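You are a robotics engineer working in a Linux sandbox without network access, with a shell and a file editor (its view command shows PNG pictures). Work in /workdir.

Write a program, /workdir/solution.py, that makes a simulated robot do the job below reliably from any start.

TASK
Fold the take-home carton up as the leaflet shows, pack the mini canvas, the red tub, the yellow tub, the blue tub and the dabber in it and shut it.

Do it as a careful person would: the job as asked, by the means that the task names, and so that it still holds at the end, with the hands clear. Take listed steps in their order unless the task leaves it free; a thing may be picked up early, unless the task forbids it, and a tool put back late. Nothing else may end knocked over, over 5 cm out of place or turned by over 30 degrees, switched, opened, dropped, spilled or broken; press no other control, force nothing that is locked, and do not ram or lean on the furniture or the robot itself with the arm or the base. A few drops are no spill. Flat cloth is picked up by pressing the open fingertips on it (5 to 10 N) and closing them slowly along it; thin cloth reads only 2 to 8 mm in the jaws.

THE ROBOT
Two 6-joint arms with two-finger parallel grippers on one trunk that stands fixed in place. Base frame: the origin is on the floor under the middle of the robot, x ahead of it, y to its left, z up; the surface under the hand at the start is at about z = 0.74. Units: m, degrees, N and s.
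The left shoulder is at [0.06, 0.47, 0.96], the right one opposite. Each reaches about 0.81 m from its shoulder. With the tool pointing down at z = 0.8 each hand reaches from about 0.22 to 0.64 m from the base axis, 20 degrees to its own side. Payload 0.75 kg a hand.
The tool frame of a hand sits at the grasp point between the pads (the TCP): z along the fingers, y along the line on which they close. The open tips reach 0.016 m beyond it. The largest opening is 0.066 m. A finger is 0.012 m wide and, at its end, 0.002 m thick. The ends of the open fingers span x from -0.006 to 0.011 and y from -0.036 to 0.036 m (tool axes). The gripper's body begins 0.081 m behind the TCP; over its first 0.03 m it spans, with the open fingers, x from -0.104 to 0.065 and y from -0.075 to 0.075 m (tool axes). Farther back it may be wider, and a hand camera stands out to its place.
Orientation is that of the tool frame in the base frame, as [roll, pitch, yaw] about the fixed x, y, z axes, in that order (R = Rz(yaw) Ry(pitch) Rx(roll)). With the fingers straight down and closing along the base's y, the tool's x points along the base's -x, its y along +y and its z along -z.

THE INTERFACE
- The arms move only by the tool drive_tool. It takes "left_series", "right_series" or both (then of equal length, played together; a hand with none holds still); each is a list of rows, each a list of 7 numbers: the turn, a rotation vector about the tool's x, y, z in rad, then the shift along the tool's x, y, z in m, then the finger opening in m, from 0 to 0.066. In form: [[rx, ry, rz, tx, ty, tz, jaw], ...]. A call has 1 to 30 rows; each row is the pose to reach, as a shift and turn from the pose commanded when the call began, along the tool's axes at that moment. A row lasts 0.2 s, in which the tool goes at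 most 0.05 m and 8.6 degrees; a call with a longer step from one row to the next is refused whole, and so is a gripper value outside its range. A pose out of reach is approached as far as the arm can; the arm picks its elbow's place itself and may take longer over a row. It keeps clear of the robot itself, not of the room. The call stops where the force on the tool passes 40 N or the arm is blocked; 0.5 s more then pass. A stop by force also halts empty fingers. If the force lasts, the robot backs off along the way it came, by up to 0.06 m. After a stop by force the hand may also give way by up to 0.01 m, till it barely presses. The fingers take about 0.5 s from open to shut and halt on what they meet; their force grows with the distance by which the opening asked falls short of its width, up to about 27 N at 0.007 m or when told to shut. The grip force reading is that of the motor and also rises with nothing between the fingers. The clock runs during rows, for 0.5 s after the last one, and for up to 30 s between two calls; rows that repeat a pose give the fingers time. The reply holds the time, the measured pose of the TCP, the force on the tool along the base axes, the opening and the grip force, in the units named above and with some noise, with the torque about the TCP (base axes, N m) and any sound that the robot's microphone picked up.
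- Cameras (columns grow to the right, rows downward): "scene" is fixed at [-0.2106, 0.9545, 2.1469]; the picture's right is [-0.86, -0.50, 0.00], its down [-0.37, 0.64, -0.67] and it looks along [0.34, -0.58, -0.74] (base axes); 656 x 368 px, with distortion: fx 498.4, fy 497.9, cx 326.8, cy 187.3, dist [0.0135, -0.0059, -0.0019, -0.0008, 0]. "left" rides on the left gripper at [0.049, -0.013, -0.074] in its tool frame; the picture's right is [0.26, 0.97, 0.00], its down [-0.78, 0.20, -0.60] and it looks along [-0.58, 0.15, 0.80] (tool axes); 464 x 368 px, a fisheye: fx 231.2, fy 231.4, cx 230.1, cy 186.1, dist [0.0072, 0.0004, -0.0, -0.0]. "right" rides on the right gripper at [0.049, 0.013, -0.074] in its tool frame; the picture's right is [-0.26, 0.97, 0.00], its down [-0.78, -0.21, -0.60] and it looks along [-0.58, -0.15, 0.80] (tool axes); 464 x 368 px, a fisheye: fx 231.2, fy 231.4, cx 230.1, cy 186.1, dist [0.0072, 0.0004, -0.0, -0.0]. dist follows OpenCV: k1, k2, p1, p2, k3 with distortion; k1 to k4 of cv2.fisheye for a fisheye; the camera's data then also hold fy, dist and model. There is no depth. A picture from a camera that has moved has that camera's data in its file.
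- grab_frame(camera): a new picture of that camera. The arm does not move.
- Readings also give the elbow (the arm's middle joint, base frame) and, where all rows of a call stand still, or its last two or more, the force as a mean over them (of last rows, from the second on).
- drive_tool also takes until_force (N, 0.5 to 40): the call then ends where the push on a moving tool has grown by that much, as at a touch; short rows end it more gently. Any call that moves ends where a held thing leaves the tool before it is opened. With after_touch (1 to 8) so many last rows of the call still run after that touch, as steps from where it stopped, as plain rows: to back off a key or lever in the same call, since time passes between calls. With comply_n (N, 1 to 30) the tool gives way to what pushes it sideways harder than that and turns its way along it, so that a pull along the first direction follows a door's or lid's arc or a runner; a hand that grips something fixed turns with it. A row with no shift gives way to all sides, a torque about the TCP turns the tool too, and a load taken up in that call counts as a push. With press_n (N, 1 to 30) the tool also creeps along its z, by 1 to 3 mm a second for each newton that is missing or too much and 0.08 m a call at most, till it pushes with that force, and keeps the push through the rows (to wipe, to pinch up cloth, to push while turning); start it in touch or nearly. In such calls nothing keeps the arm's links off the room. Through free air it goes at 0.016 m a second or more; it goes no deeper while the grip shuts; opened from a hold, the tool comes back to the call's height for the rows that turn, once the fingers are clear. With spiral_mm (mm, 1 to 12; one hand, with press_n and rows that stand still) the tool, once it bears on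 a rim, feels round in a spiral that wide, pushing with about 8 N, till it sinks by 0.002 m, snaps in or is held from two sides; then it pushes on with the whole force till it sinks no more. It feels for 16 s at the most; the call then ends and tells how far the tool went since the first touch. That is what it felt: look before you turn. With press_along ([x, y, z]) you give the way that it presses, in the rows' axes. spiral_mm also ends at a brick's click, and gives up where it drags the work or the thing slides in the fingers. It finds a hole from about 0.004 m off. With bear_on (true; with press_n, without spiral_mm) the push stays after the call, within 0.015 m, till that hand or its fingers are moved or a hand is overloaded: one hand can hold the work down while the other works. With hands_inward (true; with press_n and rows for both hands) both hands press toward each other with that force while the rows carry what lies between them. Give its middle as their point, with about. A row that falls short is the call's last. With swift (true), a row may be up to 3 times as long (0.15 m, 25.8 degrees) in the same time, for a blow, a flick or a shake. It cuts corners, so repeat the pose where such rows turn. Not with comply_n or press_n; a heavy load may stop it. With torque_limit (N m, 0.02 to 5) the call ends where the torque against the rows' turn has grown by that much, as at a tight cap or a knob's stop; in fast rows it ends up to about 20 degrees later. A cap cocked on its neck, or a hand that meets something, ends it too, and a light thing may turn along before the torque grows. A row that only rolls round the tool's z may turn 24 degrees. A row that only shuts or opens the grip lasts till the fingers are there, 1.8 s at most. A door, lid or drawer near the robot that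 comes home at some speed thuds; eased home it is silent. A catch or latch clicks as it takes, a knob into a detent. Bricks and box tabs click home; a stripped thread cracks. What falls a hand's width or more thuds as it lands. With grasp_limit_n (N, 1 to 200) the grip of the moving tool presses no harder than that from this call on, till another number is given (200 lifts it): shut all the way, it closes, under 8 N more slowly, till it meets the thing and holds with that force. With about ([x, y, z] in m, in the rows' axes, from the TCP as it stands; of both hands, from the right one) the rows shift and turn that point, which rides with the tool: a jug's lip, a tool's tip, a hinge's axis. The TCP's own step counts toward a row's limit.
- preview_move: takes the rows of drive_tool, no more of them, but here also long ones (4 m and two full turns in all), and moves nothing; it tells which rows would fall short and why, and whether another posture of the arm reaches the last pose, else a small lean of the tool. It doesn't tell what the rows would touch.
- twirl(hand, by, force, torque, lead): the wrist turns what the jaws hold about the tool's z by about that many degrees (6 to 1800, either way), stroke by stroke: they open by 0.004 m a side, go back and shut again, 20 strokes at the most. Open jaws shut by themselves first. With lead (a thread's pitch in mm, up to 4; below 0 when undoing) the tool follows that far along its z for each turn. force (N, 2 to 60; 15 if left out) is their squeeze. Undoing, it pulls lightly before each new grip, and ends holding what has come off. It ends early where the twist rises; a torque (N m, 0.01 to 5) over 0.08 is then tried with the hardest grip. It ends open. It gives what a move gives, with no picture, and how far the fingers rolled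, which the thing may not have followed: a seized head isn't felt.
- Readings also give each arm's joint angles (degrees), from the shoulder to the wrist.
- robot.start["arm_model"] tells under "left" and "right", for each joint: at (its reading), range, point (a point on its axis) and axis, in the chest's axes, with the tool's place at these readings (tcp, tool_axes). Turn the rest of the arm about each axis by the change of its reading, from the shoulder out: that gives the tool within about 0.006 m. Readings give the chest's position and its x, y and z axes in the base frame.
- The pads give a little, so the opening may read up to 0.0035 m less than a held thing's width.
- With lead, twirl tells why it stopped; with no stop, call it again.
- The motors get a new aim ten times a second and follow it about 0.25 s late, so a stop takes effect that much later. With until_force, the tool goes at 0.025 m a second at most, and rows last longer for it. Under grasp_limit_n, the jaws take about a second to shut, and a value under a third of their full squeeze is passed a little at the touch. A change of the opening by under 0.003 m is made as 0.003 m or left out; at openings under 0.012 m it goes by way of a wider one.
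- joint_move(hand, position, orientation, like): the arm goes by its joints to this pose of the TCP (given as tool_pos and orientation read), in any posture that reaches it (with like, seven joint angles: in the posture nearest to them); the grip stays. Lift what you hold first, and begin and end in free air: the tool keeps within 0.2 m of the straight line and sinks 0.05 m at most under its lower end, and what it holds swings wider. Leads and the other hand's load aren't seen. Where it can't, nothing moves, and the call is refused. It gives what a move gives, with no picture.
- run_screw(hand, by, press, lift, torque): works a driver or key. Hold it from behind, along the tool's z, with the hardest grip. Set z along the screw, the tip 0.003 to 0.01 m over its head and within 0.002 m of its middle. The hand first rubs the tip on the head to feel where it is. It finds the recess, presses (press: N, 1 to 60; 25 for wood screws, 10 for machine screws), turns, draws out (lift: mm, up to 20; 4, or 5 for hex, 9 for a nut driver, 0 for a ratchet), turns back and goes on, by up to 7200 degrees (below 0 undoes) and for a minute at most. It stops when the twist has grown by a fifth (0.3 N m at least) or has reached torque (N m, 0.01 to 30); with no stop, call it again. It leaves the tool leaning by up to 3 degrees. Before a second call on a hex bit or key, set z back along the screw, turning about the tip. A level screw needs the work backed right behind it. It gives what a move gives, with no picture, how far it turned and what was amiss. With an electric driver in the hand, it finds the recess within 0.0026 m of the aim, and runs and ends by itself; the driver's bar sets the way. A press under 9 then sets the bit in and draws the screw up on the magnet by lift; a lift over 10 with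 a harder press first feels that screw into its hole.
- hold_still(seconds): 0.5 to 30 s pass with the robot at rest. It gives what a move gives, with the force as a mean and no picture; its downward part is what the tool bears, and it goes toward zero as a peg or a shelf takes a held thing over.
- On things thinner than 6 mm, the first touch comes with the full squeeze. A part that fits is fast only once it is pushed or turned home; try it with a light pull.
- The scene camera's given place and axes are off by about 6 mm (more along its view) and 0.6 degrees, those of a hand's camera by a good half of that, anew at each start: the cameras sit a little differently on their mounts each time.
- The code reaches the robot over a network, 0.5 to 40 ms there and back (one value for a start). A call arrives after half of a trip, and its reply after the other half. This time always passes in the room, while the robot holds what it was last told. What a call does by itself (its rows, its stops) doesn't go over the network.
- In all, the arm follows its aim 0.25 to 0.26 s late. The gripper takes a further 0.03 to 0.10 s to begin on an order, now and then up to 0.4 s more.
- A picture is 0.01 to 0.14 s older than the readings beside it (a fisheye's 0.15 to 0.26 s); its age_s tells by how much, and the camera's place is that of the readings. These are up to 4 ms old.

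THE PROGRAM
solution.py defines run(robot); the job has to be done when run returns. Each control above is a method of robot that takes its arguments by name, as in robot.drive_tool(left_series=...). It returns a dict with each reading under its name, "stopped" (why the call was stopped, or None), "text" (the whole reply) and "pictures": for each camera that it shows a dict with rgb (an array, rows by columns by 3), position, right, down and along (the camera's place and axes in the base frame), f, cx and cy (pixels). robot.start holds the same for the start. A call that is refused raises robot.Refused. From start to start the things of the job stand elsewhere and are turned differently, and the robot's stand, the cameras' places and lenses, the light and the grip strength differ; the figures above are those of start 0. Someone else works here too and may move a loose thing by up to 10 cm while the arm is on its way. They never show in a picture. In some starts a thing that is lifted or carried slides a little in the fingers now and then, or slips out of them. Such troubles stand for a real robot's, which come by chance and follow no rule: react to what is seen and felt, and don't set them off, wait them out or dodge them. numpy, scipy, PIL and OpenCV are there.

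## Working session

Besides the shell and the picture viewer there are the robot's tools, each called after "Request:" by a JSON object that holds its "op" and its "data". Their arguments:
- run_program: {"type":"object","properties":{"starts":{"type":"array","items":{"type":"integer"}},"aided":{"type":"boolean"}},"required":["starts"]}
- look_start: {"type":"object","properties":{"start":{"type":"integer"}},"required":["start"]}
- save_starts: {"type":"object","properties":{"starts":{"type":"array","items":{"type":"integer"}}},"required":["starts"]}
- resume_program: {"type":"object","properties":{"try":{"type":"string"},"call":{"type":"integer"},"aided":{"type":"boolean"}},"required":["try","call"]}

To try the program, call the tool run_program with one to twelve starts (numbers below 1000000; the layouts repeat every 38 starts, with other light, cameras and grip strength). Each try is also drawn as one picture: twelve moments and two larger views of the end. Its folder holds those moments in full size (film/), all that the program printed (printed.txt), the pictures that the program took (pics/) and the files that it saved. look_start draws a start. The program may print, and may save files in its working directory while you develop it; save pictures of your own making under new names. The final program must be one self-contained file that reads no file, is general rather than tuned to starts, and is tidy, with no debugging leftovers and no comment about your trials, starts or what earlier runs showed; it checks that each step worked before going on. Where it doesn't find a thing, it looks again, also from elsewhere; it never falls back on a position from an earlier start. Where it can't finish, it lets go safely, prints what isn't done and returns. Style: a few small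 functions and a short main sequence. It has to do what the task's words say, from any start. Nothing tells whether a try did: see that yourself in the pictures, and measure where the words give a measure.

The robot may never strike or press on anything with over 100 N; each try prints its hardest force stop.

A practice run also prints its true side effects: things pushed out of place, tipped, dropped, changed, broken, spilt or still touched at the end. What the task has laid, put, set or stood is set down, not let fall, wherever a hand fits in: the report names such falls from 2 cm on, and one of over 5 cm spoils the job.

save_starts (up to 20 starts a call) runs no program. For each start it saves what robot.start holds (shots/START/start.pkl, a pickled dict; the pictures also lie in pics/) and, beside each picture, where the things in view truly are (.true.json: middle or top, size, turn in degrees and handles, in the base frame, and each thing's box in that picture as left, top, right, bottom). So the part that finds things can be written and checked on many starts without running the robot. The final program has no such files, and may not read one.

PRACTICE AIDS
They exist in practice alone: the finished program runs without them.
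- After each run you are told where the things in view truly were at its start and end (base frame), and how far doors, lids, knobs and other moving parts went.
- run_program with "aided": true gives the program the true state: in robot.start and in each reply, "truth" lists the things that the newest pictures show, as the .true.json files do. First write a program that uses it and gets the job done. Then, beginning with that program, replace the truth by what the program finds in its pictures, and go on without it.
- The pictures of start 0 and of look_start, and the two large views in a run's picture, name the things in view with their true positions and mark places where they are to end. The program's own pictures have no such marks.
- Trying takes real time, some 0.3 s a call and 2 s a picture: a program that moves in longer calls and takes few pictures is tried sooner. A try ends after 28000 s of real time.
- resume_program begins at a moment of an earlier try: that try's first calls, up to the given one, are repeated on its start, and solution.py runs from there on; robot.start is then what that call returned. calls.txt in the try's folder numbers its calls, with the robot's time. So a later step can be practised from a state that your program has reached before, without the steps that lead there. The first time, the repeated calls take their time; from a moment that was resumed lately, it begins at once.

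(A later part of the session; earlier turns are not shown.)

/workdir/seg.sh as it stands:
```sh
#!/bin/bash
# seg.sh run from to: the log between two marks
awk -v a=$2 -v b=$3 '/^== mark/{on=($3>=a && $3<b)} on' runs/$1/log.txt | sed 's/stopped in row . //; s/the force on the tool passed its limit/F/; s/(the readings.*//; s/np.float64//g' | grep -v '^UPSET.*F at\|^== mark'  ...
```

```bash
cd /workdir; cat src/01_geo.py src/03_model.py src/05_track.py
```

```text
"""Folds the take-home carton, packs the art things in it and shuts it.

The hand cameras keep track of the carton's place, its crease angles and the arms' own errors. Each fold is made by one
hand while the other holds the carton down, and is looked at afterwards and repeated if need be. Folded card springs
back, so every flap is taken well past the angle at which it is to stay.

Poses are 4 x 4 matrices in metres; angles are in degrees; places on the carton are in millimetres.
"""
import collections
import itertools
import re
import time

import cv2
import numpy as np
from scipy.spatial import ConvexHull
from scipy.spatial.transform import Rotation

HANDS = ('left', 'right')
X, Y, Z = np.eye(3)
OUTWARD = {'left': Y, 'right': -Y}
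STILL = np.zeros(3)
TABLE_Z = 0.74


class Upset(Exception):
    """A move did not go as planned."""


class GaveUp(Exception):
    """The job can't be finished."""


# ---------------------------------------------------------------- Geometry

def sind(angle): return np.sin(np.radians(angle))
def cosd(angle): return np.cos(np.radians(angle))
def way(angle): return np.exp(1j * np.radians(angle))
def norm(v): return np.linalg.norm(v, axis=-1)
def unit(v): return np.asarray(v, float) / (np.linalg.norm(v) + 1e-12)
def rot(axis, angle): return cv2.Rodrigues(unit(axis) * np.radians(angle))[0]
def inv(T): return pose(T[:3, :3].T, -T[:3, :3].T @ T[:3, 3])
def apply(T, points): return np.asarray(points) @ T[:3, :3].T + T[:3, 3]
def yaw_of(T): return np.degrees(np.arctan2(T[1, 0], T[0, 0]))
def on_table(x, y, yaw): return pose(rot(Z, yaw), [x, y, TABLE_Z])
def shifted(T, shift): return pose(T[:3, :3], T[:3, 3] + shift)
def raised(T, mm): return shifted(T, Z * mm / 1000)
def turn_between(A, B): return Rotation.from_matrix(B[:3, :3] @ A[:3, :3].T).as_rotvec()
def turned(T, turn, shift): return pose(cv2.Rodrigues(turn)[0] @ T[:3, :3], T[:3, 3] + shift)
def between(A, B, t): return turned(A, turn_between(A, B) * t, (B - A)[:3, 3] * t)
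def steps(start, end, size): return np.linspace(start, end, int(abs(end - start) / size) + 2)
def other(hand): return HANDS[hand == 'left']


def pose(R, place):
    T = np.eye(4)
    T[:3, :3], T[:3, 3] = R, place
    return T


def downward(closing):
    """The tool's axes with the fingers straight down, closing along a level direction."""
    return np.column_stack([np.cross(Z, closing), closing, -Z])


# ---------------------------------------------------------------- The carton's build
# Its frame lies under the middle of the base, with y toward the lid. L and R are its left and right as seen from the front
# wall; fear and bear are the front and back ears.

CARD = 0.0028
SPAN = dict(side=48.5, front=48.2, top=6.8, inner=44.6, back=48., lid=183.2, wing=40.6, flap=38.7)
SLOTS = [np.array([(k * 33, -92.1), (k * 69.5, -92.1), (k * 69.5, -87.3), (k * 33, -87.3)][::-k]) / 1000 for k in (-1, 1)]


def cut_blank():
    """For each panel its parent, a point on its crease, the crease's axis and its outline on the flat blank."""
    middle = dict(base=(None, 0, 1, [(91.5, -96.5), (91.5, 96.5)]),
                  front=('base', -96.5, -1, [(93.6, -144.7), (93.6, -96.5)]),
                  top=('front', -144.7, -1, [(89.7, -151.5), (90, -144.7)]),
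                  inner=('top', -151.5, -1, [(32.5, -196.1), (35, -199), (66, -199), (68.5, -196.1), (86.6, -196.1), (89.7, -151.5)]),
                  back=('base', 96.5, 1, [(92, 96.5), (92, 144.5)]),
                  lid=('back', 144.5, 1, [(86.7, 144.5), (86.7, 327.7)]),
                  flap=('lid', 327.7, 1, [(81.5, 327.7), (69.5, 366.4)]))
    right = dict(side=('base', (91.5, 0), (0, -1), [(91.5, -93.3), (140, -93.3), (140, 93.3), (91.5, 93.3)]),
                 fear=('side', (0, -93.3), (-1, 0), [(95.3, -152), (128, -152), (138.1, -133), (138.1, -93.3), (95.3, -93.3)]),
                 bear=('side', (0, 93.3), (1, 0), [(95.3, 93.3), (138.1, 93.3), (138.1, 128), (128, 147.1), (95.3, 147.1)]),
                 wing=('lid', (86.7, 0), (0, -1), [(86.7, 149.2), (97, 152.4), (107, 160.6), (117, 173.6), (127.3, 193), (127.3, 304.5), (86.7, 320.2)]))
    panels = {name: (parent, (0, y), (sense, 0), half + [(-u, v) for u, v in half[::-1]]) for name, (parent, y, sense, half) in middle.items()}
    for (end, k), (name, (parent, point, axis, outline)) in itertools.product((('L', -1), ('R', 1)), right.items()):
        panels[name + end] = parent + end * (parent in right), (k * point[0], point[1]), (axis[0], k * axis[1]), [(k * u, v) for u, v in outline][::k]
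    return {name: (parent, np.array([*point, 500 * CARD]) / 1000, np.array([*axis, 0.]), np.array(outline) / 1000)
            for name, (parent, point, axis, outline) in panels.items()}


PANELS = cut_blank()
NAMES = list(PANELS)
HINGES = NAMES[1:]


def lineage(name):
    return [] if name == 'base' else lineage(PANELS[name][0]) + [name]


def fold(angles):
    """Each panel's pose in the carton's frame at these crease angles."""
    frames = {'base': np.eye(4)}
    for name in HINGES:
        parent, point, axis, _ = PANELS[name]
        R = rot(axis, angles.get(name, 0.))
        frames[name] = frames[parent] @ pose(R, point - R @ point)
    return frames


def hull(outline):
    """Outward normals and distances of the lines that bound an outline."""
    planes = ConvexHull(outline).equations
    return planes[:, :2], -planes[:, 2]


def beyond(bounds, points):
    """How far points lie outside a hull, seen from above; below 0 inside it."""
    return (points[..., :2] @ bounds[0].T - bounds[1]).max(-1)


MOVED_BY = np.array([[hinge in lineage(name) for hinge in HINGES] for name in NAMES])
HULLS = [hull(PANELS[name][3]) for name in NAMES]


def border_points():
    """Points along the panels' borders: panel, place, outward normal, and the panel that is creased on there (or -1)."""
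    found = []
    for i, name in enumerate(NAMES):
        for outline in [PANELS[name][3]] + SLOTS * (name == 'base'):
            for a, b in zip(outline, np.roll(outline, -1, 0)):
                out, count = unit([(b - a)[1], -(b - a)[0]]), round(norm(b - a) / 0.005)
                for p in a + np.outer(np.arange(count) + 0.5, b - a) / max(count, 1):
                    joined = [j for j, bounds in enumerate(HULLS) if j != i and beyond(bounds, p + 0.0005 * out) < 0]
                    if not joined or joined[0] > i:
                        found += [(i, (*p, z), (*out, 0), joined[0] if joined else -1) for z in (0, CARD)]
    return [np.array(column) for column in zip(*found)]


EDGE_PANEL, EDGE_POINT, EDGE_OUT, EDGE_CREASE = border_points()


def panel_hits(frames, eye, points):
    """For each panel, where the line of sight to each point meets it (1 is at the point), or inf."""
    hits = np.full((len(NAMES), len(points)), np.inf)
    for i, bounds in enumerate(HULLS):
        start = apply(inv(frames[i]), eye)
        ray = apply(inv(frames[i]), points) - start
        for z in (0.0003, CARD - 0.0003):
            t = (z - start[2]) / np.where(abs(ray[:, 2]) < 1e-9, 1e-9, ray[:, 2])
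            hits[i] = np.minimum(hits[i], np.where((beyond(bounds, start + ray * t[:, None]) < -0.0003) & (t > 0), t, np.inf))
    return hits


# ---------------------------------------------------------------- Keeping track of the carton

class Belief:
    """A Kalman filter over the carton's pose, its crease angles and the errors of both arms."""
    ANGLES, ARM = slice(6, 20), {'left': slice(20, 29), 'right': slice(29, 38)}

    def __init__(self):
        self.start, self.x = on_table(0, 0, 0), np.zeros(38)
        self.P = np.diag(np.square([0.003] * 20 + [*np.radians([0.5, 0.6, 0.8, 2, 2, 2]), 0.002, 0.002, 0.002] * 2))
        self.views, self.score, self.edges, self.found = None, 0., np.zeros(len(NAMES)), np.zeros(len(NAMES))

    @property
    def share(self): return self.found.sum() / (self.edges.sum() + 5)
    def carton(self): return turned(self.start, self.x[:3], self.x[3:6])
    def angles(self): return dict(zip(HINGES, np.degrees(self.x[self.ANGLES])))
    def frames(self): return self.carton() @ np.array([*fold(self.angles()).values()])
    def loosen(self, part, sd): self.P[part, part] += np.diag(np.square(sd))

    def points(self):
        frames = self.frames()[EDGE_PANEL]
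        return np.einsum('nij,nj->ni', frames[:, :3, :3], EDGE_POINT) + frames[:, :3, 3]

    def anew(self, parts=(), values=(), sds=()):
        """A copy with some parts of the state set afresh."""
        new = Belief()
        new.start, new.x, new.P = self.start, self.x.copy(), self.P.copy()
        for i, value, sd in zip(parts, values, sds):
            new.P[i, :] = new.P[:, i] = 0
            new.x[i], new.P[i, i] = value, sd ** 2
        return new

    def guessing(self, angles, sd=7):
        return self.anew([6 + HINGES.index(name) for name in angles], np.radians([*angles.values()]), [np.radians(sd)] * len(angles))

    def jostled(self, shift):
        """A copy in which the carton may have been pushed by about this much."""
        new = self.anew()
        new.loosen(slice(2, 5), [5 * shift, shift, shift])
        return new

    def placed(self, T, shift=0.012, turn=3):
        """A copy in which the carton lies flat on the table within about this much of a pose."""
        new = self.anew(range(6), [0] * 6, [0.003, 0.003, np.radians(turn), shift, shift, 0.0003])
        new.start = on_table(*T[:2, 3], yaw_of(T))
        return new

    def true_tool(self, hand, T, q, sense=1):
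        """Where a tool that is read at T really is; with sense -1, the reverse."""
        error = sense * jacobian(hand, q) @ self.x[self.ARM[hand]]
        return turned(T, error[:3], error[3:])

    def eye(self, view):
        return self.true_tool(view.hand, view.read, view.q) @ view.camera.mount

    def sight(self, view):
        """The edges in view: pixel, normal, kind (face, far side of a cut, fold, flat crease), whether they lie against the
        table, the derivative of their shift by the state, their panel and their weight."""
        frames, eye, project = self.frames(), self.eye(view), view.camera.project
        R, top, crease = frames[EDGE_PANEL, :3, :3], EDGE_POINT[:, 2] > 0, EDGE_CREASE >= 0
        bend = np.where(crease, self.x[5 + EDGE_CREASE], 0)
        out, up = np.einsum('nij,nj->ni', R, EDGE_OUT), R[:, :, 2] * np.where(top, 1, -1)[:, None]
        p = self.points() - out * (top * np.tan(np.clip(bend, 0, 2.1) / 2) * CARD / 2)[:, None]
        uv, far = project(p, eye), norm(eye[:3, 3] - p)
        face, cut = (((eye[:3, 3] - p) * normal).sum(1) / far > 0.05 for normal in (up, out))
        k = np.flatnonzero((face | cut & ~crease) & (uv > 3).all(1) & (uv < np.subtract(view.rgb.shape[1::-1], 4)).all(1) & (p[:, 2] > TABLE_Z - 0.02))
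        k = k[view.fingers[uv[k, 1].astype(int), uv[k, 0].astype(int)] == 0]
        hits = panel_hits(frames, eye[:3, 3], p[k])
        for own in (EDGE_PANEL, np.where(crease, EDGE_CREASE, EDGE_PANEL)):
            hits[own[k], np.arange(len(k))] = np.inf
        clear = hits.min(0) > 1 - 0.0005 / far[k]
        k, backed = k[clear], np.isfinite(hits.min(0)[clear])
        p, uv, face, cut, crease, bend, out, up = (a[k] for a in (p, uv, face, cut, crease, bend, out, up))
        by_shift = np.stack([(project(p + 1e-4 * e, eye) - uv) / 1e-4 for e in np.eye(3)], -1)
        along = np.einsum('nij,nj->ni', by_shift, np.cross(up, out))
        normal = along[:, ::-1] * [1, -1] / norm(along)[:, None]
        normal *= np.sign(np.einsum('ni,nij,nj->n', normal, by_shift, np.where(face[:, None], out, up)))[:, None]
        g = np.einsum('ni,nij->nj', normal, by_shift)
        J = np.zeros((len(k), 38))
        J[:, :6] = np.c_[np.cross(p - frames[0, :3, 3], g), g]
        for j, name in enumerate(HINGES):
            J[:, 6 + j] = MOVED_BY[EDGE_PANEL[k], j] * (np.cross(p - apply(frames[j + 1], PANELS[name][1]), g) @ frames[j + 1, :3, :3] @ PANELS[name][2])
        J[:, self.ARM[view.hand]] = -np.c_[np.cross(p - view.read[:3, 3], g), g] @ jacobian(view.hand, view.q)
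        kind = np.where(crease, np.where(abs(bend) < 0.45, 3, 2), np.where(face, np.where(cut | ~backed, 0, 2), 1))
        thin = abs((g * up).sum(1)) * CARD < 2.5
        outline = ~backed & (kind != 3) & (~cut | crease | thin & (p[:, 2] > TABLE_Z + 0.015))
        weight = np.clip(norm(along) / 800, 0, 1) * ~(thin & (kind == 1)) * np.array([1, 0.5, 0.5, 0.25])[kind]
        return [a[weight > 0] for a in (uv, normal, kind, outline, J, EDGE_PANEL[k], weight)]

    def fitted(self, view):
        """A copy that is fitted to a picture, with each panel's edges in view, those that were found, and a score to compare guesses by."""
        new, info = self.anew(), np.linalg.inv(self.P)
        for doubt in (1, 0.6, 0.35, 0.2, 0.12, 0.07, 0.04, 0, 0):
            uv, normal, kind, outline, J, panel, weight = new.sight(view)
            if len(uv) < 15:
                return self.anew()
            sd = np.clip(doubt * np.sqrt(((J @ self.P) * J).sum(1)), 0, 20) + 0.8
            d, strength, hidden = view.edge_profiles(uv, normal, kind, outline, int(min(40, 2.5 * np.percentile(sd, 90))))
            before, after = np.roll(strength, 1, 1), np.roll(strength, -1, 1)
            likely = ((strength >= before) & (strength > after) & (abs(d) < d[-1])) * np.clip((strength - 0.012) / 0.08, 0, 1) * (1 + strength)
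            at = d + (d[1] - d[0]) * np.clip((after - before) / (2 * (2 * strength - before - after) + 1e-6), -0.5, 0.5)
            weight, change = weight * ~hidden, np.zeros(38)
            for _ in range(4):
                pull = likely * np.exp(-0.5 * ((at - (J @ change)[:, None]) / sd[:, None]) ** 2)
                total = pull.sum(1)
                trust = weight / (total + 0.15) / (2 * sd) ** 2
                A = J.T @ (J * (trust * total)[:, None]) + info
                change = np.linalg.solve(A, J.T @ (trust * (pull * at).sum(1)) - info @ (new.x - self.x))
            new.x += change
        P, moved = np.linalg.inv(A), new.x - self.x
        new.edges, new.found = (np.bincount(panel, part, len(NAMES)) for part in (weight, weight * (total > 0.15)))
        new.P, new.score = (P + P.T) / 2, (1.7 * new.found - 0.7 * new.edges).sum() - 0.5 * moved @ info @ moved
        new.debug = uv, normal, kind, hidden, total, (pull * at).sum(1) / (total + 1e-9) #dev
        return new

    def seeing(self, views):
        """A copy that is fitted to those of the pictures that bear it out."""
        new, fits = self.anew(), []
        for view in views:
            fits.append(new.fitted(view))
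            new = fits[-1] if fits[-1].share > 0.45 else new
        new.views = views
        new.score, new.edges, new.found = (sum(parts) for parts in zip(*((fit.score, fit.edges, fit.found) for fit in fits)))
        new.fits = " ".join(f"{fit.share:.2f}x{fit.edges.sum():.0f}" for fit in fits) #dev
        return new

    def mended(self, views, fixed):
        """This fitted belief, or a clearly better one with other angles for the panels that fit worst."""
        best, lack = self, (self.edges - 1.3 * self.found) * [name in HINGES and name not in fixed for name in NAMES]
        for i in [i for i in lack.argsort()[:-3:-1] if lack[i] > 3]:
            angles = best.angles()[NAMES[i]] + np.array([0, -14, 14, -30, 30, -48])
            same, *others = (best.guessing({NAMES[i]: angle}, 6).seeing(views) for angle in angles[(angles > -25) & (angles < 115) | (angles == angles[0])])
            rivals = [rival for rival in others if rival.found[i] > max(same.found[i] + 4, 0.75 * rival.edges[i]) and rival.score > same.score + 6]
            best = max(rivals, key=lambda belief: belief.score, default=same if same.found[i] > best.found[i] + 4 else best)
        return best
```

```bash
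cd /workdir; cat src/10_pack.py src/06_find.py; ls dev scratch sim; ls runs | tail -20
```

```text
# ---------------------------------------------------------------- Packing

# Each thing's place in the carton (x, y, turn), and its width between the jaws, which close along its y.
PLACES = {'mini canvas': (-30, -38, 0, 50), 'red tub': (-10, 13, 90, 36), 'yellow tub': (-42, 53, 90, 36),
          'blue tub': (22, 53, 90, 36), 'dabber': (48, -25, 90, 17)}
STATIONS = [(0.32, 0.40, 0.98), (0.28, 0.2, 1.02), (0.42, 0.32, 0.97), (0.36, 0.12, 1.04)]
CONVINCING = 0.28
Load = collections.namedtuple('Load', 'name lean taken_at')


def views_from(rig, station):
    x, y, z = station
    rig.travel({hand: pose(downward(Y), [x, 0, z] + y * OUTWARD[hand]) for hand in HANDS})
    return rig.views(HANDS)


def in_carton(rig, T):
    return abs(apply(inv(rig.belief.carton()), T[:3, 3])[:2]).max() < 0.078


def sighted(rig, name, view, near, reach, size):
    """How well a thing shows near a place, and its pose on whatever it lies on."""
    view.eye = rig.belief.eye(view)
    score, T = find([view], SHAPES[name], near, reach, [0] if 'tub' in name else range(0, 360, 6), size)
    on_board = rig.off_boards(np.array([[*T[:2, 3], 0]])) < 5
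    T[2, 3] = TABLE_Z + (CARD if in_carton(rig, T) else 0.006 * on_board)
    print(f' sighted {name} {score:.2f}', T[:3, 3].round(4), round(yaw_of(T)), rig.really(name, view)) #dev
    return score, T


def search(rig, name):
    """Looks for all missing things, from one station after another and more and more widely, till this one is found."""
    yield GOOD
    for station in STATIONS * 2:
        views = views_from(rig, station)
        rig.adopt(views, [rig.belief])
        areas = [(view, [0.48, 0, 0.746] + side * OUTWARD[view.hand]) for view in views for side in (0.41, 0.1)[:1 + (station[1] < 0.35)]]
        for thing in [thing for thing in PLACES if thing not in rig.things]:
            score, T = max((sighted(rig, thing, view, near, 0.26, 0.0025) for view, near in areas), key=lambda found: found[0])
            if score > CONVINCING:
                rig.things[thing] = T
        if name in rig.things:
            return
    raise GaveUp(f'the {name} is nowhere to be seen')


def follow(rig, name, hand, reach, size):
    """Looks for a thing where it was last seen, and forgets that place if it has gone."""
    score, T = sighted(rig, name, rig.views([hand])[0], rig.things.pop(name)[:3, 3], reach, size)
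    if score > CONVINCING:
        rig.things[name] = T
    return name in rig.things


def grasp_at(rig, hand, T, lean, turns=(0, 180), clear_of=()):
    """The best of the tool's poses round a thing that lies at T, after its score."""
    R, panels, options = rot(Y, lean) @ downward(Y), rig.belief.frames(), []
    for turn in turns:
        G = T @ pose(rot(Z, turn), STILL) @ pose(R, 0.0115 * Z - R @ [0.003, 0, 0.007])
        apart = min((1000 * norm((fingertips(G, OPEN) - thing[:3, 3])[:, :2]).min() - 28 for thing in clear_of), default=99)
        score = min(ease(hand, [(G,), (raised(G, 65),)]), rig.room(hand, G, panels) / 2, apart / 2)
        options.append((score - abs(solve(hand, G)[5] - rig.arm[hand].q[5]) / 60, G))
    return max(options, key=lambda option: option[0])


def taking(rig, hand, name, lean):
    others = [T for thing, T in rig.things.items() if thing != name]
    return grasp_at(rig, hand, rig.things[name], lean, range(0, 360, 20 if 'tub' in name else 180), others)


def putting(rig, hand, name, lean):
    x, y, turn, _ = PLACES[name]
    return grasp_at(rig, hand, rig.belief.carton() @ pose(rot(Z, turn), [x / 1000, y / 1000, CARD]), lean)


def check_grip(arm):
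    if not 0.011 < arm.gap < PLACES[arm.load.name][3] / 1000 + 0.005:
        arm.load = None
        raise Upset('nothing is in the jaws')


def pick(rig, name):
    """Homes in on a thing by the hand's camera and lifts it, leaning as the hand will have to in the carton."""
    options = [(putting(rig, hand, name, lean)[0] - abs(lean) / 10, hand, lean) for hand in HANDS for lean in (0, -15, 15, -27, 27)]
    score, hand, lean = max((min(score, taking(rig, hand, name, lean)[0] + 4), hand, lean) for score, hand, lean in options)
    yield score
    arm, jaw = rig.arm[hand], min(OPEN, PLACES[name][3] / 1000 + 0.024)
    print(f' pick {name} {hand} lean {lean} take {taking(rig, hand, name, lean)[0]:.1f} put {putting(rig, hand, name, lean)[0]:.1f}') #dev
    for height, reach, size, leeway in ((120, 0.13, 0.002, 0.04), (45, 0.04, 0.001, 0.02)):
        was = rig.things[name]
        rig.travel({hand: rig.above(taking(rig, hand, name, lean)[1], height)})
        if not follow(rig, name, hand, reach, size) or norm((rig.things[name] - was)[:3, 3]) > leeway:
            return
    G = raised(taking(rig, hand, name, lean)[1], -1.5 * min(3, rig.tried['missed']))
    rig.enter({hand: (raised(G, 24), jaw, STILL)})
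    rig.drive({hand: [(G, jaw, STILL)]}, 0.012)
    rig.tried['missed'] += 1
    del rig.things[name]
    arm.load = Load(name, lean, G)
    rig.drive({hand: [(G, 0, STILL)] * 2}, grasp_limit_n=14)
    rig.state('grip', hand) #dev
    check_grip(arm)
    rig.drive({hand: [(raised(G, mm), 0, STILL) for mm in (8, 50)]})
    check_grip(arm)


def set_down(rig, hand, G):
    """Lowers what a hand holds till it stands, lets go of it and lifts the hand."""
    arm = rig.arm[hand]
    rig.enter({hand: (raised(G, 26), 0, STILL)})
    rig.drive({hand: [(raised(G, 4), 0, STILL), (raised(G, -1), 0, -1.5 * Z)]}, 0.012)
    rig.state('down', hand) #dev
    check_grip(arm)
    jaw, arm.load = arm.gap + 0.012, None
    rig.drive({hand: [(raised(G, -1), jaw, -1.5 * Z)] * 2})
    rig.drive({hand: [(raised(G, 10), jaw, STILL), (raised(G, 55), jaw, STILL), (raised(G, 75), OPEN, STILL)]})


def place(rig, hand):
    arm = rig.arm[hand]
    name, lean, _ = arm.load
    yield GOOD
    rig.travel({hand: rig.above(putting(rig, hand, name, lean)[1], 65)})
    check_grip(arm)
    rig.check(other(hand), hand)
    G = putting(rig, hand, name, lean)[1]
    set_down(rig, hand, G)
    rig.things[name] = on_table(*apply(G, TIP)[:2], 0)
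    follow(rig, name, hand, 0.04, 0.0015)


def pack(rig, name):
    """The next action toward having a thing in the carton."""
    for hand, arm in rig.arm.items():
        if arm.load:
            return place(rig, hand)
    return pick(rig, name) if name in rig.things else search(rig, name)


# ---------------------------------------------------------------- Finding things by their colours

# By how much redder (a), yellower (b) and brighter (v) than the table they are, in logarithms.
COLOURS = dict(table=lambda a, b, v: (abs(a) < .035) & (abs(b) < .08) & (v < .3),
               card=lambda a, b, v: ((a > .04) | (v > .3)) & (a < .18) & (abs(b) < .16),
               board=lambda a, b, v: (a > .2) & (a < .55) & (b > .08) & (b < .65),
               wood=lambda a, b, v: (a > .2) & (a < .55) & (b > .15) & (b < .65) & (v > -.36),
               dark=lambda a, b, v: (a < .2) & (abs(b) < .25) & (v < -.45),
               red=lambda a, b, v: a > .62,
               yellow=lambda a, b, v: (a > 0) & (a < .5) & (b > .7),
               blue=lambda a, b, v: (a < .12) & (b < -.33),
               sky=lambda a, b, v: (a < .06) & (b < -.09) & (b > -.42) & (v > -.2),
               grass=lambda a, b, v: (a < .17) & (b > .35))


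def prism(outline, low, high): return np.array([(x, y, z) for x, y in outline for z in (low, high)]) / 1000
def block(x0, x1, y0, y1, low, high): return prism(itertools.product((x0, x1), (y0, y1)), low, high)
def carton_shape(angles): return [('card', apply(F, prism(PANELS[name][3] * 1000, 0, CARD * 1000))) for name, F in fold(angles).items()]


TUB = prism([(18 * cosd(a), 18 * sind(a)) for a in range(0, 360, 30)], 0, 20)
BOARD = block(-120, 120, -45, 45, 0, 6)
BOARD_HULL = hull(BOARD[::2, :2])
SHAPES = {'mini canvas': [('sky', block(-35, 35, 4, 25, 16, 16)), ('grass', block(-35, 35, -25, 2, 16, 16))],
          'red tub': [('red', TUB)], 'yellow tub': [('yellow', TUB)], 'blue tub': [('blue', TUB)],
          'dabber': [('wood', block(-45, 24, -7.5, 7.5, 8.5, 8.5)), ('dark', block(26, 45, -8, 8, 8.5, 8.5))]}


def table_tint(views):
    """The table's colour in one camera: the greener of the plain greys ahead."""
    ahead, found = np.array([*itertools.product(np.arange(0.36, 0.75, 0.006), np.arange(-0.6, 0.6, 0.006), [TABLE_Z])]), []
    for view in views:
        uv = view.camera.project(ahead, view.eye)
        u, v = uv[norm(uv - view.camera.centre) < 175].astype(int).T
        colour = cv2.blur(view.log, (3, 3))[v, u]
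        colour = colour[(colour.min(1) > 4.2) & (np.ptp(colour, axis=1) < 0.4)]
        green = colour[:, 1] - colour[:, 0]
        found.append(colour[green.argsort()[int(0.6 * len(green)):]])
    colour = np.vstack(found)
    return np.median(colour - colour.mean(1, keepdims=True), 0)


def evidence(view, colour):
    """For each pixel 1 where it has this colour, -1 where it has another and 0 where that can't be told."""
    c = cv2.GaussianBlur(view.log, (0, 0), 0.8) - view.camera.tint
    a, b, v = c[..., 0] - c[..., 1], c[..., 1] - c[..., 2], c.mean(2)
    table = COLOURS['table'](a, b, 0) & (view.blind == 0) & (view.rgb.max(2) < 240)
    v = v - np.median(v[table] if table.sum() > 2000 else v[view.blind == 0] - 0.3)
    unknown = (view.fingers > 0) | COLOURS['dark'](a, b, v + 0.25) & (colour != 'dark')
    return np.where(unknown, 0, 2. * COLOURS[colour](a, b, v) - 1).astype(np.float32)


def plan_view(view, colour, centre, cells, size):
    """The evidence for a colour as it falls on the level plane through centre; rows run along x."""
    k = np.arange(-cells, cells + 1) * size
    uv = view.camera.project(centre + np.stack(np.broadcast_arrays(k[:, None], k, 0.), -1), view.eye).astype(np.float32)
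    return cv2.remap(evidence(view, colour), uv[..., 0], uv[..., 1], cv2.INTER_LINEAR)


def find(views, shape, near, reach, yaws, size):
    """Where on the level of near a shape's coloured parts match these views best: a score of up to 1, and the pose."""
    points, colours = np.vstack([part for _, part in shape]), {colour for colour, _ in shape}
    centre, cells = near + Z * np.median(points[:, 2]), int(reach / size)
    half = int((norm(points[:, :2]).max() + 0.6 * np.ptp(points[:, 2])) / size) + 8
    plans, best = [{colour: plan_view(view, colour, centre, cells + half, size) for colour in colours} for view in views], (-np.inf, None)
    for yaw in yaws:
        sums = dict.fromkeys(colours, 0)
        for view, plan in zip(views, plans):
            eye, masks = view.eye[:3, 3], {colour: np.zeros((2 * half + 1,) * 2, np.float32) for colour in colours}
            for colour, part in shape:
                rays = part @ rot(Z, yaw).T + near - eye
                cast = (eye - centre + rays * (centre[2] - eye[2]) / np.minimum(rays[:, 2:], -0.02)) / size + half
                cv2.fillConvexPoly(masks[colour], cv2.convexHull((cast[:, 1::-1] * 16).astype(np.int32)), 1, shift=4)
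            whole = np.max([*masks.values()], 0)
            around = cv2.dilate(whole, np.ones((11, 11))) - whole
            for colour, mask in masks.items():
                sums[colour] += np.array([cv2.matchTemplate(seen, area / (area.sum() + 1e-3), cv2.TM_CCORR)
                                          for area in (mask, around) for seen in (np.maximum(plan[colour], 0), abs(plan[colour]))])
        each = [hit / (seen + 0.15) - (spilt + 0.05) / (seen_around + 0.1) for hit, seen, spilt, seen_around in sums.values()]
        score = (np.mean(each, 0) + np.min(each, 0)) / 2
        if score.max() > best[0]:
            i, j = np.unravel_index(score.argmax(), score.shape)
            best = score.max(), pose(rot(Z, yaw), near + size * np.array([i - cells, j - cells, 0]))
    return best


def table_edge(views):
    """How far ahead the table begins."""
    rows = sum(plan_view(view, 'table', np.array([0.3, 0, TABLE_Z]), 125, 0.004) for view in views).sum(1)
    return 0.3 + (np.convolve(rows, [1] * 6 + [-1] * 6, 'same')[90:150].argmax() - 35.5) * 0.004


dev:
act1.py
act10.py
act11.py
act2.py
act3.py
act4.py
act5.py
act6.py
act7.py
act8.py
act9.py
cam0.py
core0.py
e1.py
e2.py
e3.py
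e4.py
e5.py
e6.py
e7.py
e8.py
e9.py
el.py
eye1.py
f1.py
f2.py
f3.py
f4.py
f5.py
f6.py
f7.py
f8.py
g1.py
g2.py
g3.py
g4.py
g5.py
g6.py
geo1.py
h1.py
h2.py
i0.py
i1.py
i2.py
i3.py
j1.py
k1.py
k2.py
kin0.py
lab0.py
lab1.py
lab2.py
m1.py
model0.py
p1.py
p2.py
p3.py
p4.py
probe.py
rig1.py
rig2.py
t_look.py
t_score.py
t_seat.py
t_shut.py
t_start.py
track0.py
track1.py
view0.py
which.py

scratch:
09_jam.py
a.png
armfit.py
armfit2.py
b.png
batch0.txt
batch1.txt
batch2.txt
batch3.txt
batch4.txt
batch5.txt
batch6.txt
batch7.txt
batch8.txt
batch9.txt
bg1.sh
bg1.txt
bundle.py
conv.py
edge.py
el.py
ev.py
ev0.txt
ev1.txt
fing.py
fing2.py
flatfit.py
fm.py
fm2.py
full1.txt
geo.py
heal.py
hold.py
home.py
home2.py
l.png
lay.py
lib.py
lift.sh
lifts.py
looks.py
lv.py
m.png
marks
meanblank.npy
mend2.py
nw.py
o.txt
o1.txt
out1.txt
p1.py
p2.py
p3.py
p4.py
pr.py
pr2.py
r.png
rd.py
rect.py
reg.py
rl.py
roll.sh
roll2.sh
sf.py
st.py
survey.pkl
t.py
tb.py
tilt.py
tk.py
top.py
v.py
w.py
why.py
z.py
zoom.py

sim:
batch.py
feas.py
go.py
go_old.py
sim.py
states.py
042_start14
042_start16
042_start18
042_start2
042_start3
042_start7
042_start8
042_start9
043_start0
043_start1
043_start11
043_start13
043_start14
043_start16
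043_start2
043_start3
043_start4
043_start5
043_start7
043_start8
```

```bash
cd /workdir; ls -lt dev | head -8; cat dev/$(ls -t dev | grep -v lab | head -1); cat scratch/lifts.py; cat scratch/lift.sh; cat scratch/roll2.sh
```

```text
total 556
-rw-r--r-- 1 agent agent  2355 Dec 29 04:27 el.py
-rw-r--r-- 1 agent agent   742 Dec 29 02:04 t_look.py
-rw-r--r-- 1 agent agent  8520 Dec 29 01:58 lab2.py
-rw-r--r-- 1 agent agent  2464 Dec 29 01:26 t_seat.py
-rw-r--r-- 1 agent agent   535 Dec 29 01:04 t_start.py
-rw-r--r-- 1 agent agent  1289 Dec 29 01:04 probe.py
-rw-r--r-- 1 agent agent   988 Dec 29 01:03 which.py

VAR = [(0, 7, 0, .55), (0, 7, 1, .55), (0, 3.5, 1, .55), (3.5, 7, 0, .75), (3.5, 7, 1, .75), (3.5, 3.5, 1, .75)]
BR = [.55]
def brace(row, force): return -force * Z - BR[0] * row[2] * [1, 1, 0]
def edge_lab(rig, name):
    hand, along, beside, inside = FLAPS[name]
    length = free_edge(rig, name)[0]; push = np.clip(370 / length, 5.5, 8.5)
    def rise(st, *angles): return [edge_row(st, angle, 0, push, moment(angle, 0) / length) for angle in angles]
    team = Team(rig, hand, name, lambda st: rise(st, 0, 22, 45), [along], (name, along + np.array(beside), inside), tilts=(-7,), leans=(-16, -8, 0, 8, 16), cost=0.5)
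    yield team.score
    st = team.worker
    team.begin(edge_row(st, 0, back=5, lift=5), reading=29)
    print(' holder', round(team.force, 1), team.holder.rig.arm[team.holder.hand].force.round())
    p0 = push
    for _ in range(3):
        if not TODO: break
        k = TODO.pop(0); more, down, slow, BR[0] = VAR[k]; push = p0 + more
        st.enter(edge_row(st, 0, back=7, lift=6))
        st.look(shift=0.004)
        st.enter(edge_row(st, 0, back=5, lift=4))
        expect(rig, name, 2, 10)
        print('VAR', name, k)
        team.work([edge_row(st, 0, down=d, back=back) for d, back in ((down / 2, 4), (down, 3))], tag='down')
        team.work([edge_row(st, 0, 0, share * push, 0, down, back) for share, back in ((0, -1), (0.7, 0), (1, 0), (1, 0))], tag='edge')
        if slow:
            team.work([edge_row(st, 0, 0, push, 0, d) for d in steps(down, 0, 1.2)[1:]], tag='ease')
            team.work(rise(st, .3, .6, 1, 1.4, 1.9, 2.5, 3.3, 4.5, 6, 8, 11, 14, 17, 17), tag='up')
        else:
            team.work([edge_row(st, 0, 0, push, 0, 3.5)] + rise(st, 1, 4, 9, 17, 17), tag='up')
        team.work([edge_row(st, 10, 0, 0.7 * push), edge_row(st, 10, back=4), edge_row(st, 10, back=14)])
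def main(g):
    global TODO
    survey(g); rng = np.random.default_rng(int(abs(g.belief.carton()[0, 3]) * 1e5))
    for name, home in (('sideR', (0.39, -0.11, 5)), ('wingL', (0.385, -0.15, 0)), ('sideL', (0.39, -0.11, 5))):
        TODO = list(rng.permutation(6)); step = Step(name, name, edge_lab, Rig.angle, 1, 1, 1, home); STAGES[0].append(step)
        for _ in range(4):
            if TODO and g.angle(name) < 5:
                try: attempt(g, step)
                except GaveUp as why: print('GAVEUP', why); break
import re,sys,glob
run=sys.argv[1]
for f in sorted(glob.glob(f'runs/{run}_start*/log.txt'),key=lambda f:int(re.search(r'start(\d+)',f)[1])):
    k=re.search(r'start(\d+)',f)[1]; name=None; out=[]; cur=None; ang={}
    for l in open(f):
        if l.startswith(('ACT','MOVE')):
            w=l.split(); name=w[1] if w[2]=='lift' else None
            if name: out.append([name,'',[]])
        if not name: continue
        if l.startswith(' stances'): out[-1][1]=re.search(r'lean (-?\d+) tilt -?\d+ side (-?\d)',l).expand(r'\1/\2')
        for n,v in re.findall(r'(\w+)=(-?\d+)',l) if l.startswith(' #') else []: ang[n]=int(v)
        m=re.match(r' #\d+ (edge|up) ?(\d*).*?e\[ *(-?\d+) +(-?\d+) +(-?\d+)\]',l)
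        if m:
            a=ang.get(name,0)
            if m[1]=='edge': out[-1][2].append([a,int(m[5]),[]])
            else: out[-1][2][-1][2].append(a)
        if l.startswith('UPSET'): out[-1][2].append('UP')
    print('==',k)
    for n,s,t in out:
        if len(sys.argv)>2 and n not in sys.argv[2:]: continue
        print('  ',n,s,' | '.join(x if x=='UP' else f"{x[0]}(z{x[1]}):"+','.join(map(str,x[2][:3]+x[2][3:][-1:])) for x in t))
GREP='^(UPSET|GAVEUP|ERROR|ACT|MOVE)|Error' W=60 timeout 570 python3 sim/batch.py - "C=(.39,-.135,0),edge=.25,off=1,mu_f=.8,mu_c=.45,fold=TRAY(),opts=dict(log=1,first='wingR',upto='bearR',until=200)" "seed=1" "seed=2,kp=[50,140,120,50,30,9],fr=[.3,3.5,2,.9,.3,.15],M0=.17" "seed=3,fold=None,C=(.39,-.11,5),o=dict(first='sideR',upto='fearR')" "seed=4,fold=E(78,76),C=(.40,-.08,0),o=dict(first='front',until=40),kp=[50,140,120,50,30,9],fr=[.3,3.5,2,.9,.3,.15],M0=.17" | sed -e ':a;N;$!ba;s/\n   / | /g' | cut -c1-500
#!/bin/bash
GREP=${GREP:-'^(UPSET|GAVEUP|ERROR)|Error|click'} W=${W:-110} python3 sim/batch.py - "C=(.40,-.08,0),edge=.26,off=1,mu_f=.7,mu_c=.45,opts=dict(log=1,touch=1,first='front',until=8)" \
 "fold=dict(E(75,70,front=40,top=52),bearL=95,bearR=95),seed=1" "fold=dict(E(78,74,front=14,top=52),bearL=95,bearR=95),seed=2" "fold=dict(E(85,66,front=14,top=55),bearL=95,bearR=95),seed=3" "fold=dict(E(82,70,front=14,top=48),bearL=95,bearR=95),seed=4" \
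 "fold=dict(E(75,72,front=14,top=58),bearL=95,bearR=95),seed=5,mu_c=.6" "fold=dict(E(84,62,front=14,top=50),bearL=95,bearR=95),seed=6,mu_c=.6" "fold=dict(E(72,70,front=14,top=52),bearL=95,bearR=95),seed=7" "fold=dict(E(78,78,front=35,top=52),bearL=95,bearR=95),seed=8,mu_c=.3" "$@" | sed -e ':a;N;$!ba;s/\n   / | /g' | sed 's/bear.=[0-9]*[ ,]//g; s/at \[.*peak/peak/; s/fold=dict//' | cut -c1-230
```

```bash
cd /workdir; python3 scratch/lifts.py 043 sideR wingR | cut -c1-200 | head -70; W=200 ./seg.sh 042_start8 0 9999 | head -60
```

```text
== 0
   sideR 8/1 0(z2):0,0 | 0(z2):0,0 | 0(z2):0,0
   sideR 16/1 UP
   sideR 0/1 0(z1):0,8,0 | 0(z2):0,7,0 | 0(z2):0,6,19,31
   sideR 0/1 8(z2):8,24,36,95
   wingR -16/-1 0(z5):0 | 0(z2):8,0 | 0(z2):3,9,0
   wingR 0/-1 2(z4):0 | 0(z1):9,16,29,36 | 13(z3):21,39,56,94
== 1
   sideR 16/1 0(z2):8,0 | 0(z2):8 | UP
   sideR 8/1 0(z1):0,0 | 0(z2):0,0 | 0(z1):0,0
   sideR 0/1 0(z1):0,6,0 | 0(z1):0,6,0 | 0(z1):0,3
   sideR 16/-1 0(z1):0,0 | 0(z3):0,0 | 0(z4):0,0
   sideR 8/-1 0(z2):0,11,25,33 | 8(z2):8,27,44,106
   wingR -16/-1 0(z6):0 | 0(z3):7,2 | 2(z3):15,24,37
   wingR -8/-1 13(z3):23,42,58,94
== 2
   sideR 8/1 0(z0):9,0 | 0(z1):8,0 | 0(z1):6,0
   sideR 0/1 0(z1):6,15,31,35 | 13(z0):22,36,52,90
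   wingR -16/-1 0(z1):8,22,5 | 5(z1):18,28,41,94
== 3
   sideR 16/1 0(z1):9,22,5 | 5(z0):13,29,48,95
   wingR -16/-1 0(z1):10,26,11 | 11(z1):22,41,59,96
== 4
   sideR 0/-1 0(z1):6,0 | 0(z1):5,0 | 0(z1):5,0
   sideR 0/-1 0(z1):7,18,3 | 3(z1):12,25,40 | 16(z2):25,43,62,92
   wingR -16/-1 0(z1):0,6,12,25 | 7(z1):7,18,26,106
== 5
   sideR 16/1 0(z1):8,0 | 0(z1):6,0 | 0(z2):8,0
   sideR 8/1 0(z1):14,18,8 | 8(z1):15,33,49,95
   wingR -16/-1 0(z1):10,1 | 1(z2):9,9,3 | 3(z2):12,15,3
   wingR 0/-1 3(z0):10,15,19 | 4(z1):7,18,18,85
== 7
   sideR 8/1 0(z4):0 | 0(z0):8,21,4 | 4(z0):16,32,44
   sideR 16/1 18(z4):28,48,63,95
   wingR -16/-1 0(z2):10,0 | 0(z2):6,0 | 0(z2):7,0
   wingR -8/-1 0(z1):0 | 0(z1):0 | 0(z1):0
   wingR -16/-1 0(z2):9,0 | 0(z2):6,13,0 | 0(z2):6,0
   wingR 0/-1 0(z1):8,21,6 | 6(z1):12,27,44,94
== 8
   sideR 16/1 0(z1):7,13,25,6 | 6(z1):13,26,38,95
   wingR -16/-1 0(z1):7,0 | 0(z2):6,11,21 | 4(z2):10,20,30,94
== 11
   sideR 8/1 0(z2):7,18,8 | 8(z2):16,36,49,96
   wingR -16/-1 0(z2):9,0 | 0(z2):9,2 | 2(z2):12,28,39
   wingR -8/-1 17(z2):29,40,58,92
== 13
   sideR 8/1 0(z0):8,0 | 0(z1):9,0 | 0(z1):9,0
   sideR 0/1 0(z0):10,0 | 0(z0):10,0 | 0(z1):7,23,39
   sideR 0/-1 18(z2):25,44,62,97
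   wingR -16/-1 0(z2):9,0 | 0(z1):5,15,2 | 2(z1):10,10,16
   wingR -8/-1 2(z1):9,4 | 4(z1):8,18,31,95
== 14
   sideR 8/1 0(z2):0 | 0(z2):7 | UP
   sideR 16/1 0(z2):0,6,15,0 | 0(z2):0,3,11,24 | 5(z2):5,10,22,85
   wingR -16/-1 0(z2):0,0,8,0 | 0(z0):0,0 | 0(z2):0,0,0
   wingR -8/-1 0(z1):0,0,0 | 0(z0):0,0,0 | 0(z2):0,0,0
   wingR 0/-1 0(z0):0,10,18,38 | 11(z1):11,25,38,88
== 16
   sideR 0/1 0(z2):6,16,33,12 | 12(z2):20,37,52,91
   wingR 0/1 0(z3):4,12,0 | 0(z3):4,13,23,28 | 10(z4):10,24,34,83
ACT sideR edge_lab 5.9
 stances sideR r along -15 lean 16 tilt -7 side 1 score 5.9; sideR l along 0 lean -30 tilt 0 side -1 score 12.4;
 see 9 rl 0.85 0.93x155 0.85x338 
 see 14 r 0.92 0.92x154 
 holder 16.7 [-2.  4. 30.]
 see 17 r 0.89 0.89x127 
VAR sideR 3
 #20 down | r [110 -9  6] e[-2 1 1] F[7 5 10] gap 62.0/0 | hold 28 | | [0.379, -0.057, 0.741] -4.0 0
 #21 edge | r [107 -10  5] e[-2 1 1] F[23 7 3] gap 64.8/9 | hold 34 | | [0.379, -0.058, 0.741] -5.0 0
 #22 up | r [105 -12 20] e[-3 -2 1] F[26 9 -4] gap 64.8/10 | hold 37 | sideR=17 | [0.378, -0.059, 0.741] -5.0 0
 see 26 r 0.89 0.89x130 sideR-4
VAR sideR 5
 #29 down | r [113 -10  4] e[1 1 -0] F[7 5 7] gap 61.7/0 | hold 27 | sideR=4 | [0.378, -0.059, 0.741] -5.0 0
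 #30 edge | r [107 -10  5] e[-3 1 0] F[24 10 -1] gap 64.5/8 | hold 31 | | [0.378, -0.059, 0.741] -5.0 0
 #31 ease | r [107 -10  6] e[-3 0 1] F[20 5 -2] gap 64.5/8 | hold 30 | | [0.378, -0.059, 0.741] -5.0 0
 #32 up | r [103 -11 21] e[-5 -0 3] F[19 6 -2] gap 64.5/9 | hold 34 | sideR=24 | [0.378, -0.06, 0.741] -5.0 0
 see 36 r 0.81 0.81x123 sideR-8
VAR sideR 0
 #39 down | r [114 -13  5] e[1 -2 0] F[3 2 11] gap 61.5/0 | hold 26 | sideR=8 | [0.378, -0.06, 0.741] -5.0 0
 #40 edge | r [109 -13  5] e[-0 -2 1] F[16 5 9] gap 63.3/4 | hold 31 | | [0.378, -0.06, 0.741] -5.0 0
 #41 up | r [105 -13 17] e[-3 -2 -2] F[20 9 -5] gap 63.8/6 | hold 29 | sideR=22 | [0.378, -0.06, 0.741] -5.0 0
 see 46 lr 0.89 0.85x237 0.89x441 
  -> 46 t=45 [ 0.376 -0.063] -6 sideR=8(8)
 here -16.5; (0,2,0) 3.0 (-1,2,0) 0.2 (0,2,-1) 1.7 (0,2,1) -9.8 (1,2,0) 0.8 (0,3,0) -0.4 (-1,2,-1) 2.0 (-1,2,1) -15.5 (1,2,1) -0.9 (-1,3,0) 0.2
MOVE slide [ 0.385 -0.11 ] 0
 stances front r along 95 lean 0 tilt 0 side -1 score 14.1; back l along -104 lean 0 tilt 0 side 1 score 14.2;
 see 49 rl 0.93 0.86x80 0.93x271 
 see 58 lr 0.94 0.95x208 0.94x326 
  -> 58 t=63 [ 0.388 -0.112] -1
ACT wingL edge_lab 2.6
 stances wingL l along 250 lean 0 tilt -7 side -1 score 6.8; wingL r along 235 lean -42 tilt -15 side -1 score 2.6;
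 see 61 lr 0.91 0.89x247 0.91x388 
 see 67 l 0.88 0.88x246 
 holder 21.5 [-6. -6. 32.]
 see 70 l 0.84 0.84x196 
VAR wingL 1
 #73 down | l [-97 250  4] e[2 -0 1] F[-4 5 12] gap 62.0/0 | hold 32 | sideR=8 | [0.394, -0.105, 0.742] -1.0 0
 #74 edge | l [-96 249  4] e[0 -1 1] F[-16  4 18] gap 63.8/6 | hold 31 | | [0.394, -0.105, 0.742] -1.0 0
 #75 ease | l [-95 249  4] e[1 -2 1] F[-14  2  8] gap 64.0/7 | hold 32 | | [0.394, -0.105, 0.742] -1.0 0
 #76 up | l [-95 249 13] e[0 -1 -2] F[-13  1 -10] gap 64.0/6 | hold 33 | wingL=14 | [0.394, -0.105, 0.742] -1.0 0
 see 80 l 0.85 0.85x193 
VAR wingL 2
 #83 down | l [-98 254  4] e[1 3 1] F[-7 8 16] gap 62.0/1 | hold 36 | wingL=0 | [0.394, -0.105, 0.742] -1.0 0
 #84 edge | l [-97 253  4] e[-1 2 1] F[-16 10 17] gap 64.0/7 | hold 33 | | [0.394, -0.105, 0.742] -1.0 0
 #85 ease | l [-95 253  4] e[1 2 1] F[-17  9 10] gap 64.0/6 | hold 33 | | [0.394, -0.105, 0.742] -1.0 0
 #86 up | l [-94 253 13] e[0 2 -3] F[-11  0 -11] gap 64.3/8 | hold 35 | wingL=12 | [0.394, -0.105, 0.742] -1.0 0
 see 90 l 0.85 0.85x196 
VAR wingL 5
 #92 down | l [-102 250  4] e[-3 -1 1] F[-7 6 11] gap 62.5/1 | hold 34 | wingL=1 | [0.394, -0.105, 0.742] -1.0 0
 #93 edge | l [-96 249  4] e[0 -1 1] F[-20  5 15] gap 64.0/7 | hold 36 | | [0.394, -0.105, 0.742] -1.0 0
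 #94 ease | l [-95 249  4] e[1 -1 1] F[-20  5  7] gap 64.5/8 | hold 37 | | [0.394, -0.105, 0.742] -1.0 0
 #95 up | l [-95 249 13] e[1 -1 -2] F[-19  3 -9] gap 64.5/9 | hold 39 | wingL=13 | [0.394, -0.105, 0.742] -1.0 0
 see 100 lr 0.91 0.92x278 0.91x465 
  -> 100 t=110 [ 0.388 -0.108] 0
ACT wingL edge_lab 3.2
 stances wingL l along 250 lean 8 tilt -7 side -1 score 6.9; wingL r along 235 lean -42 tilt -15 side -1 score 3.2;
 see 103 lr 0.91 0.89x223 0.91x379 
 see 108 l 0.86 0.86x216 
 holder 20.6 [ 1.  0. 28.]
 see 111 l 0.85 0.85x179 
```

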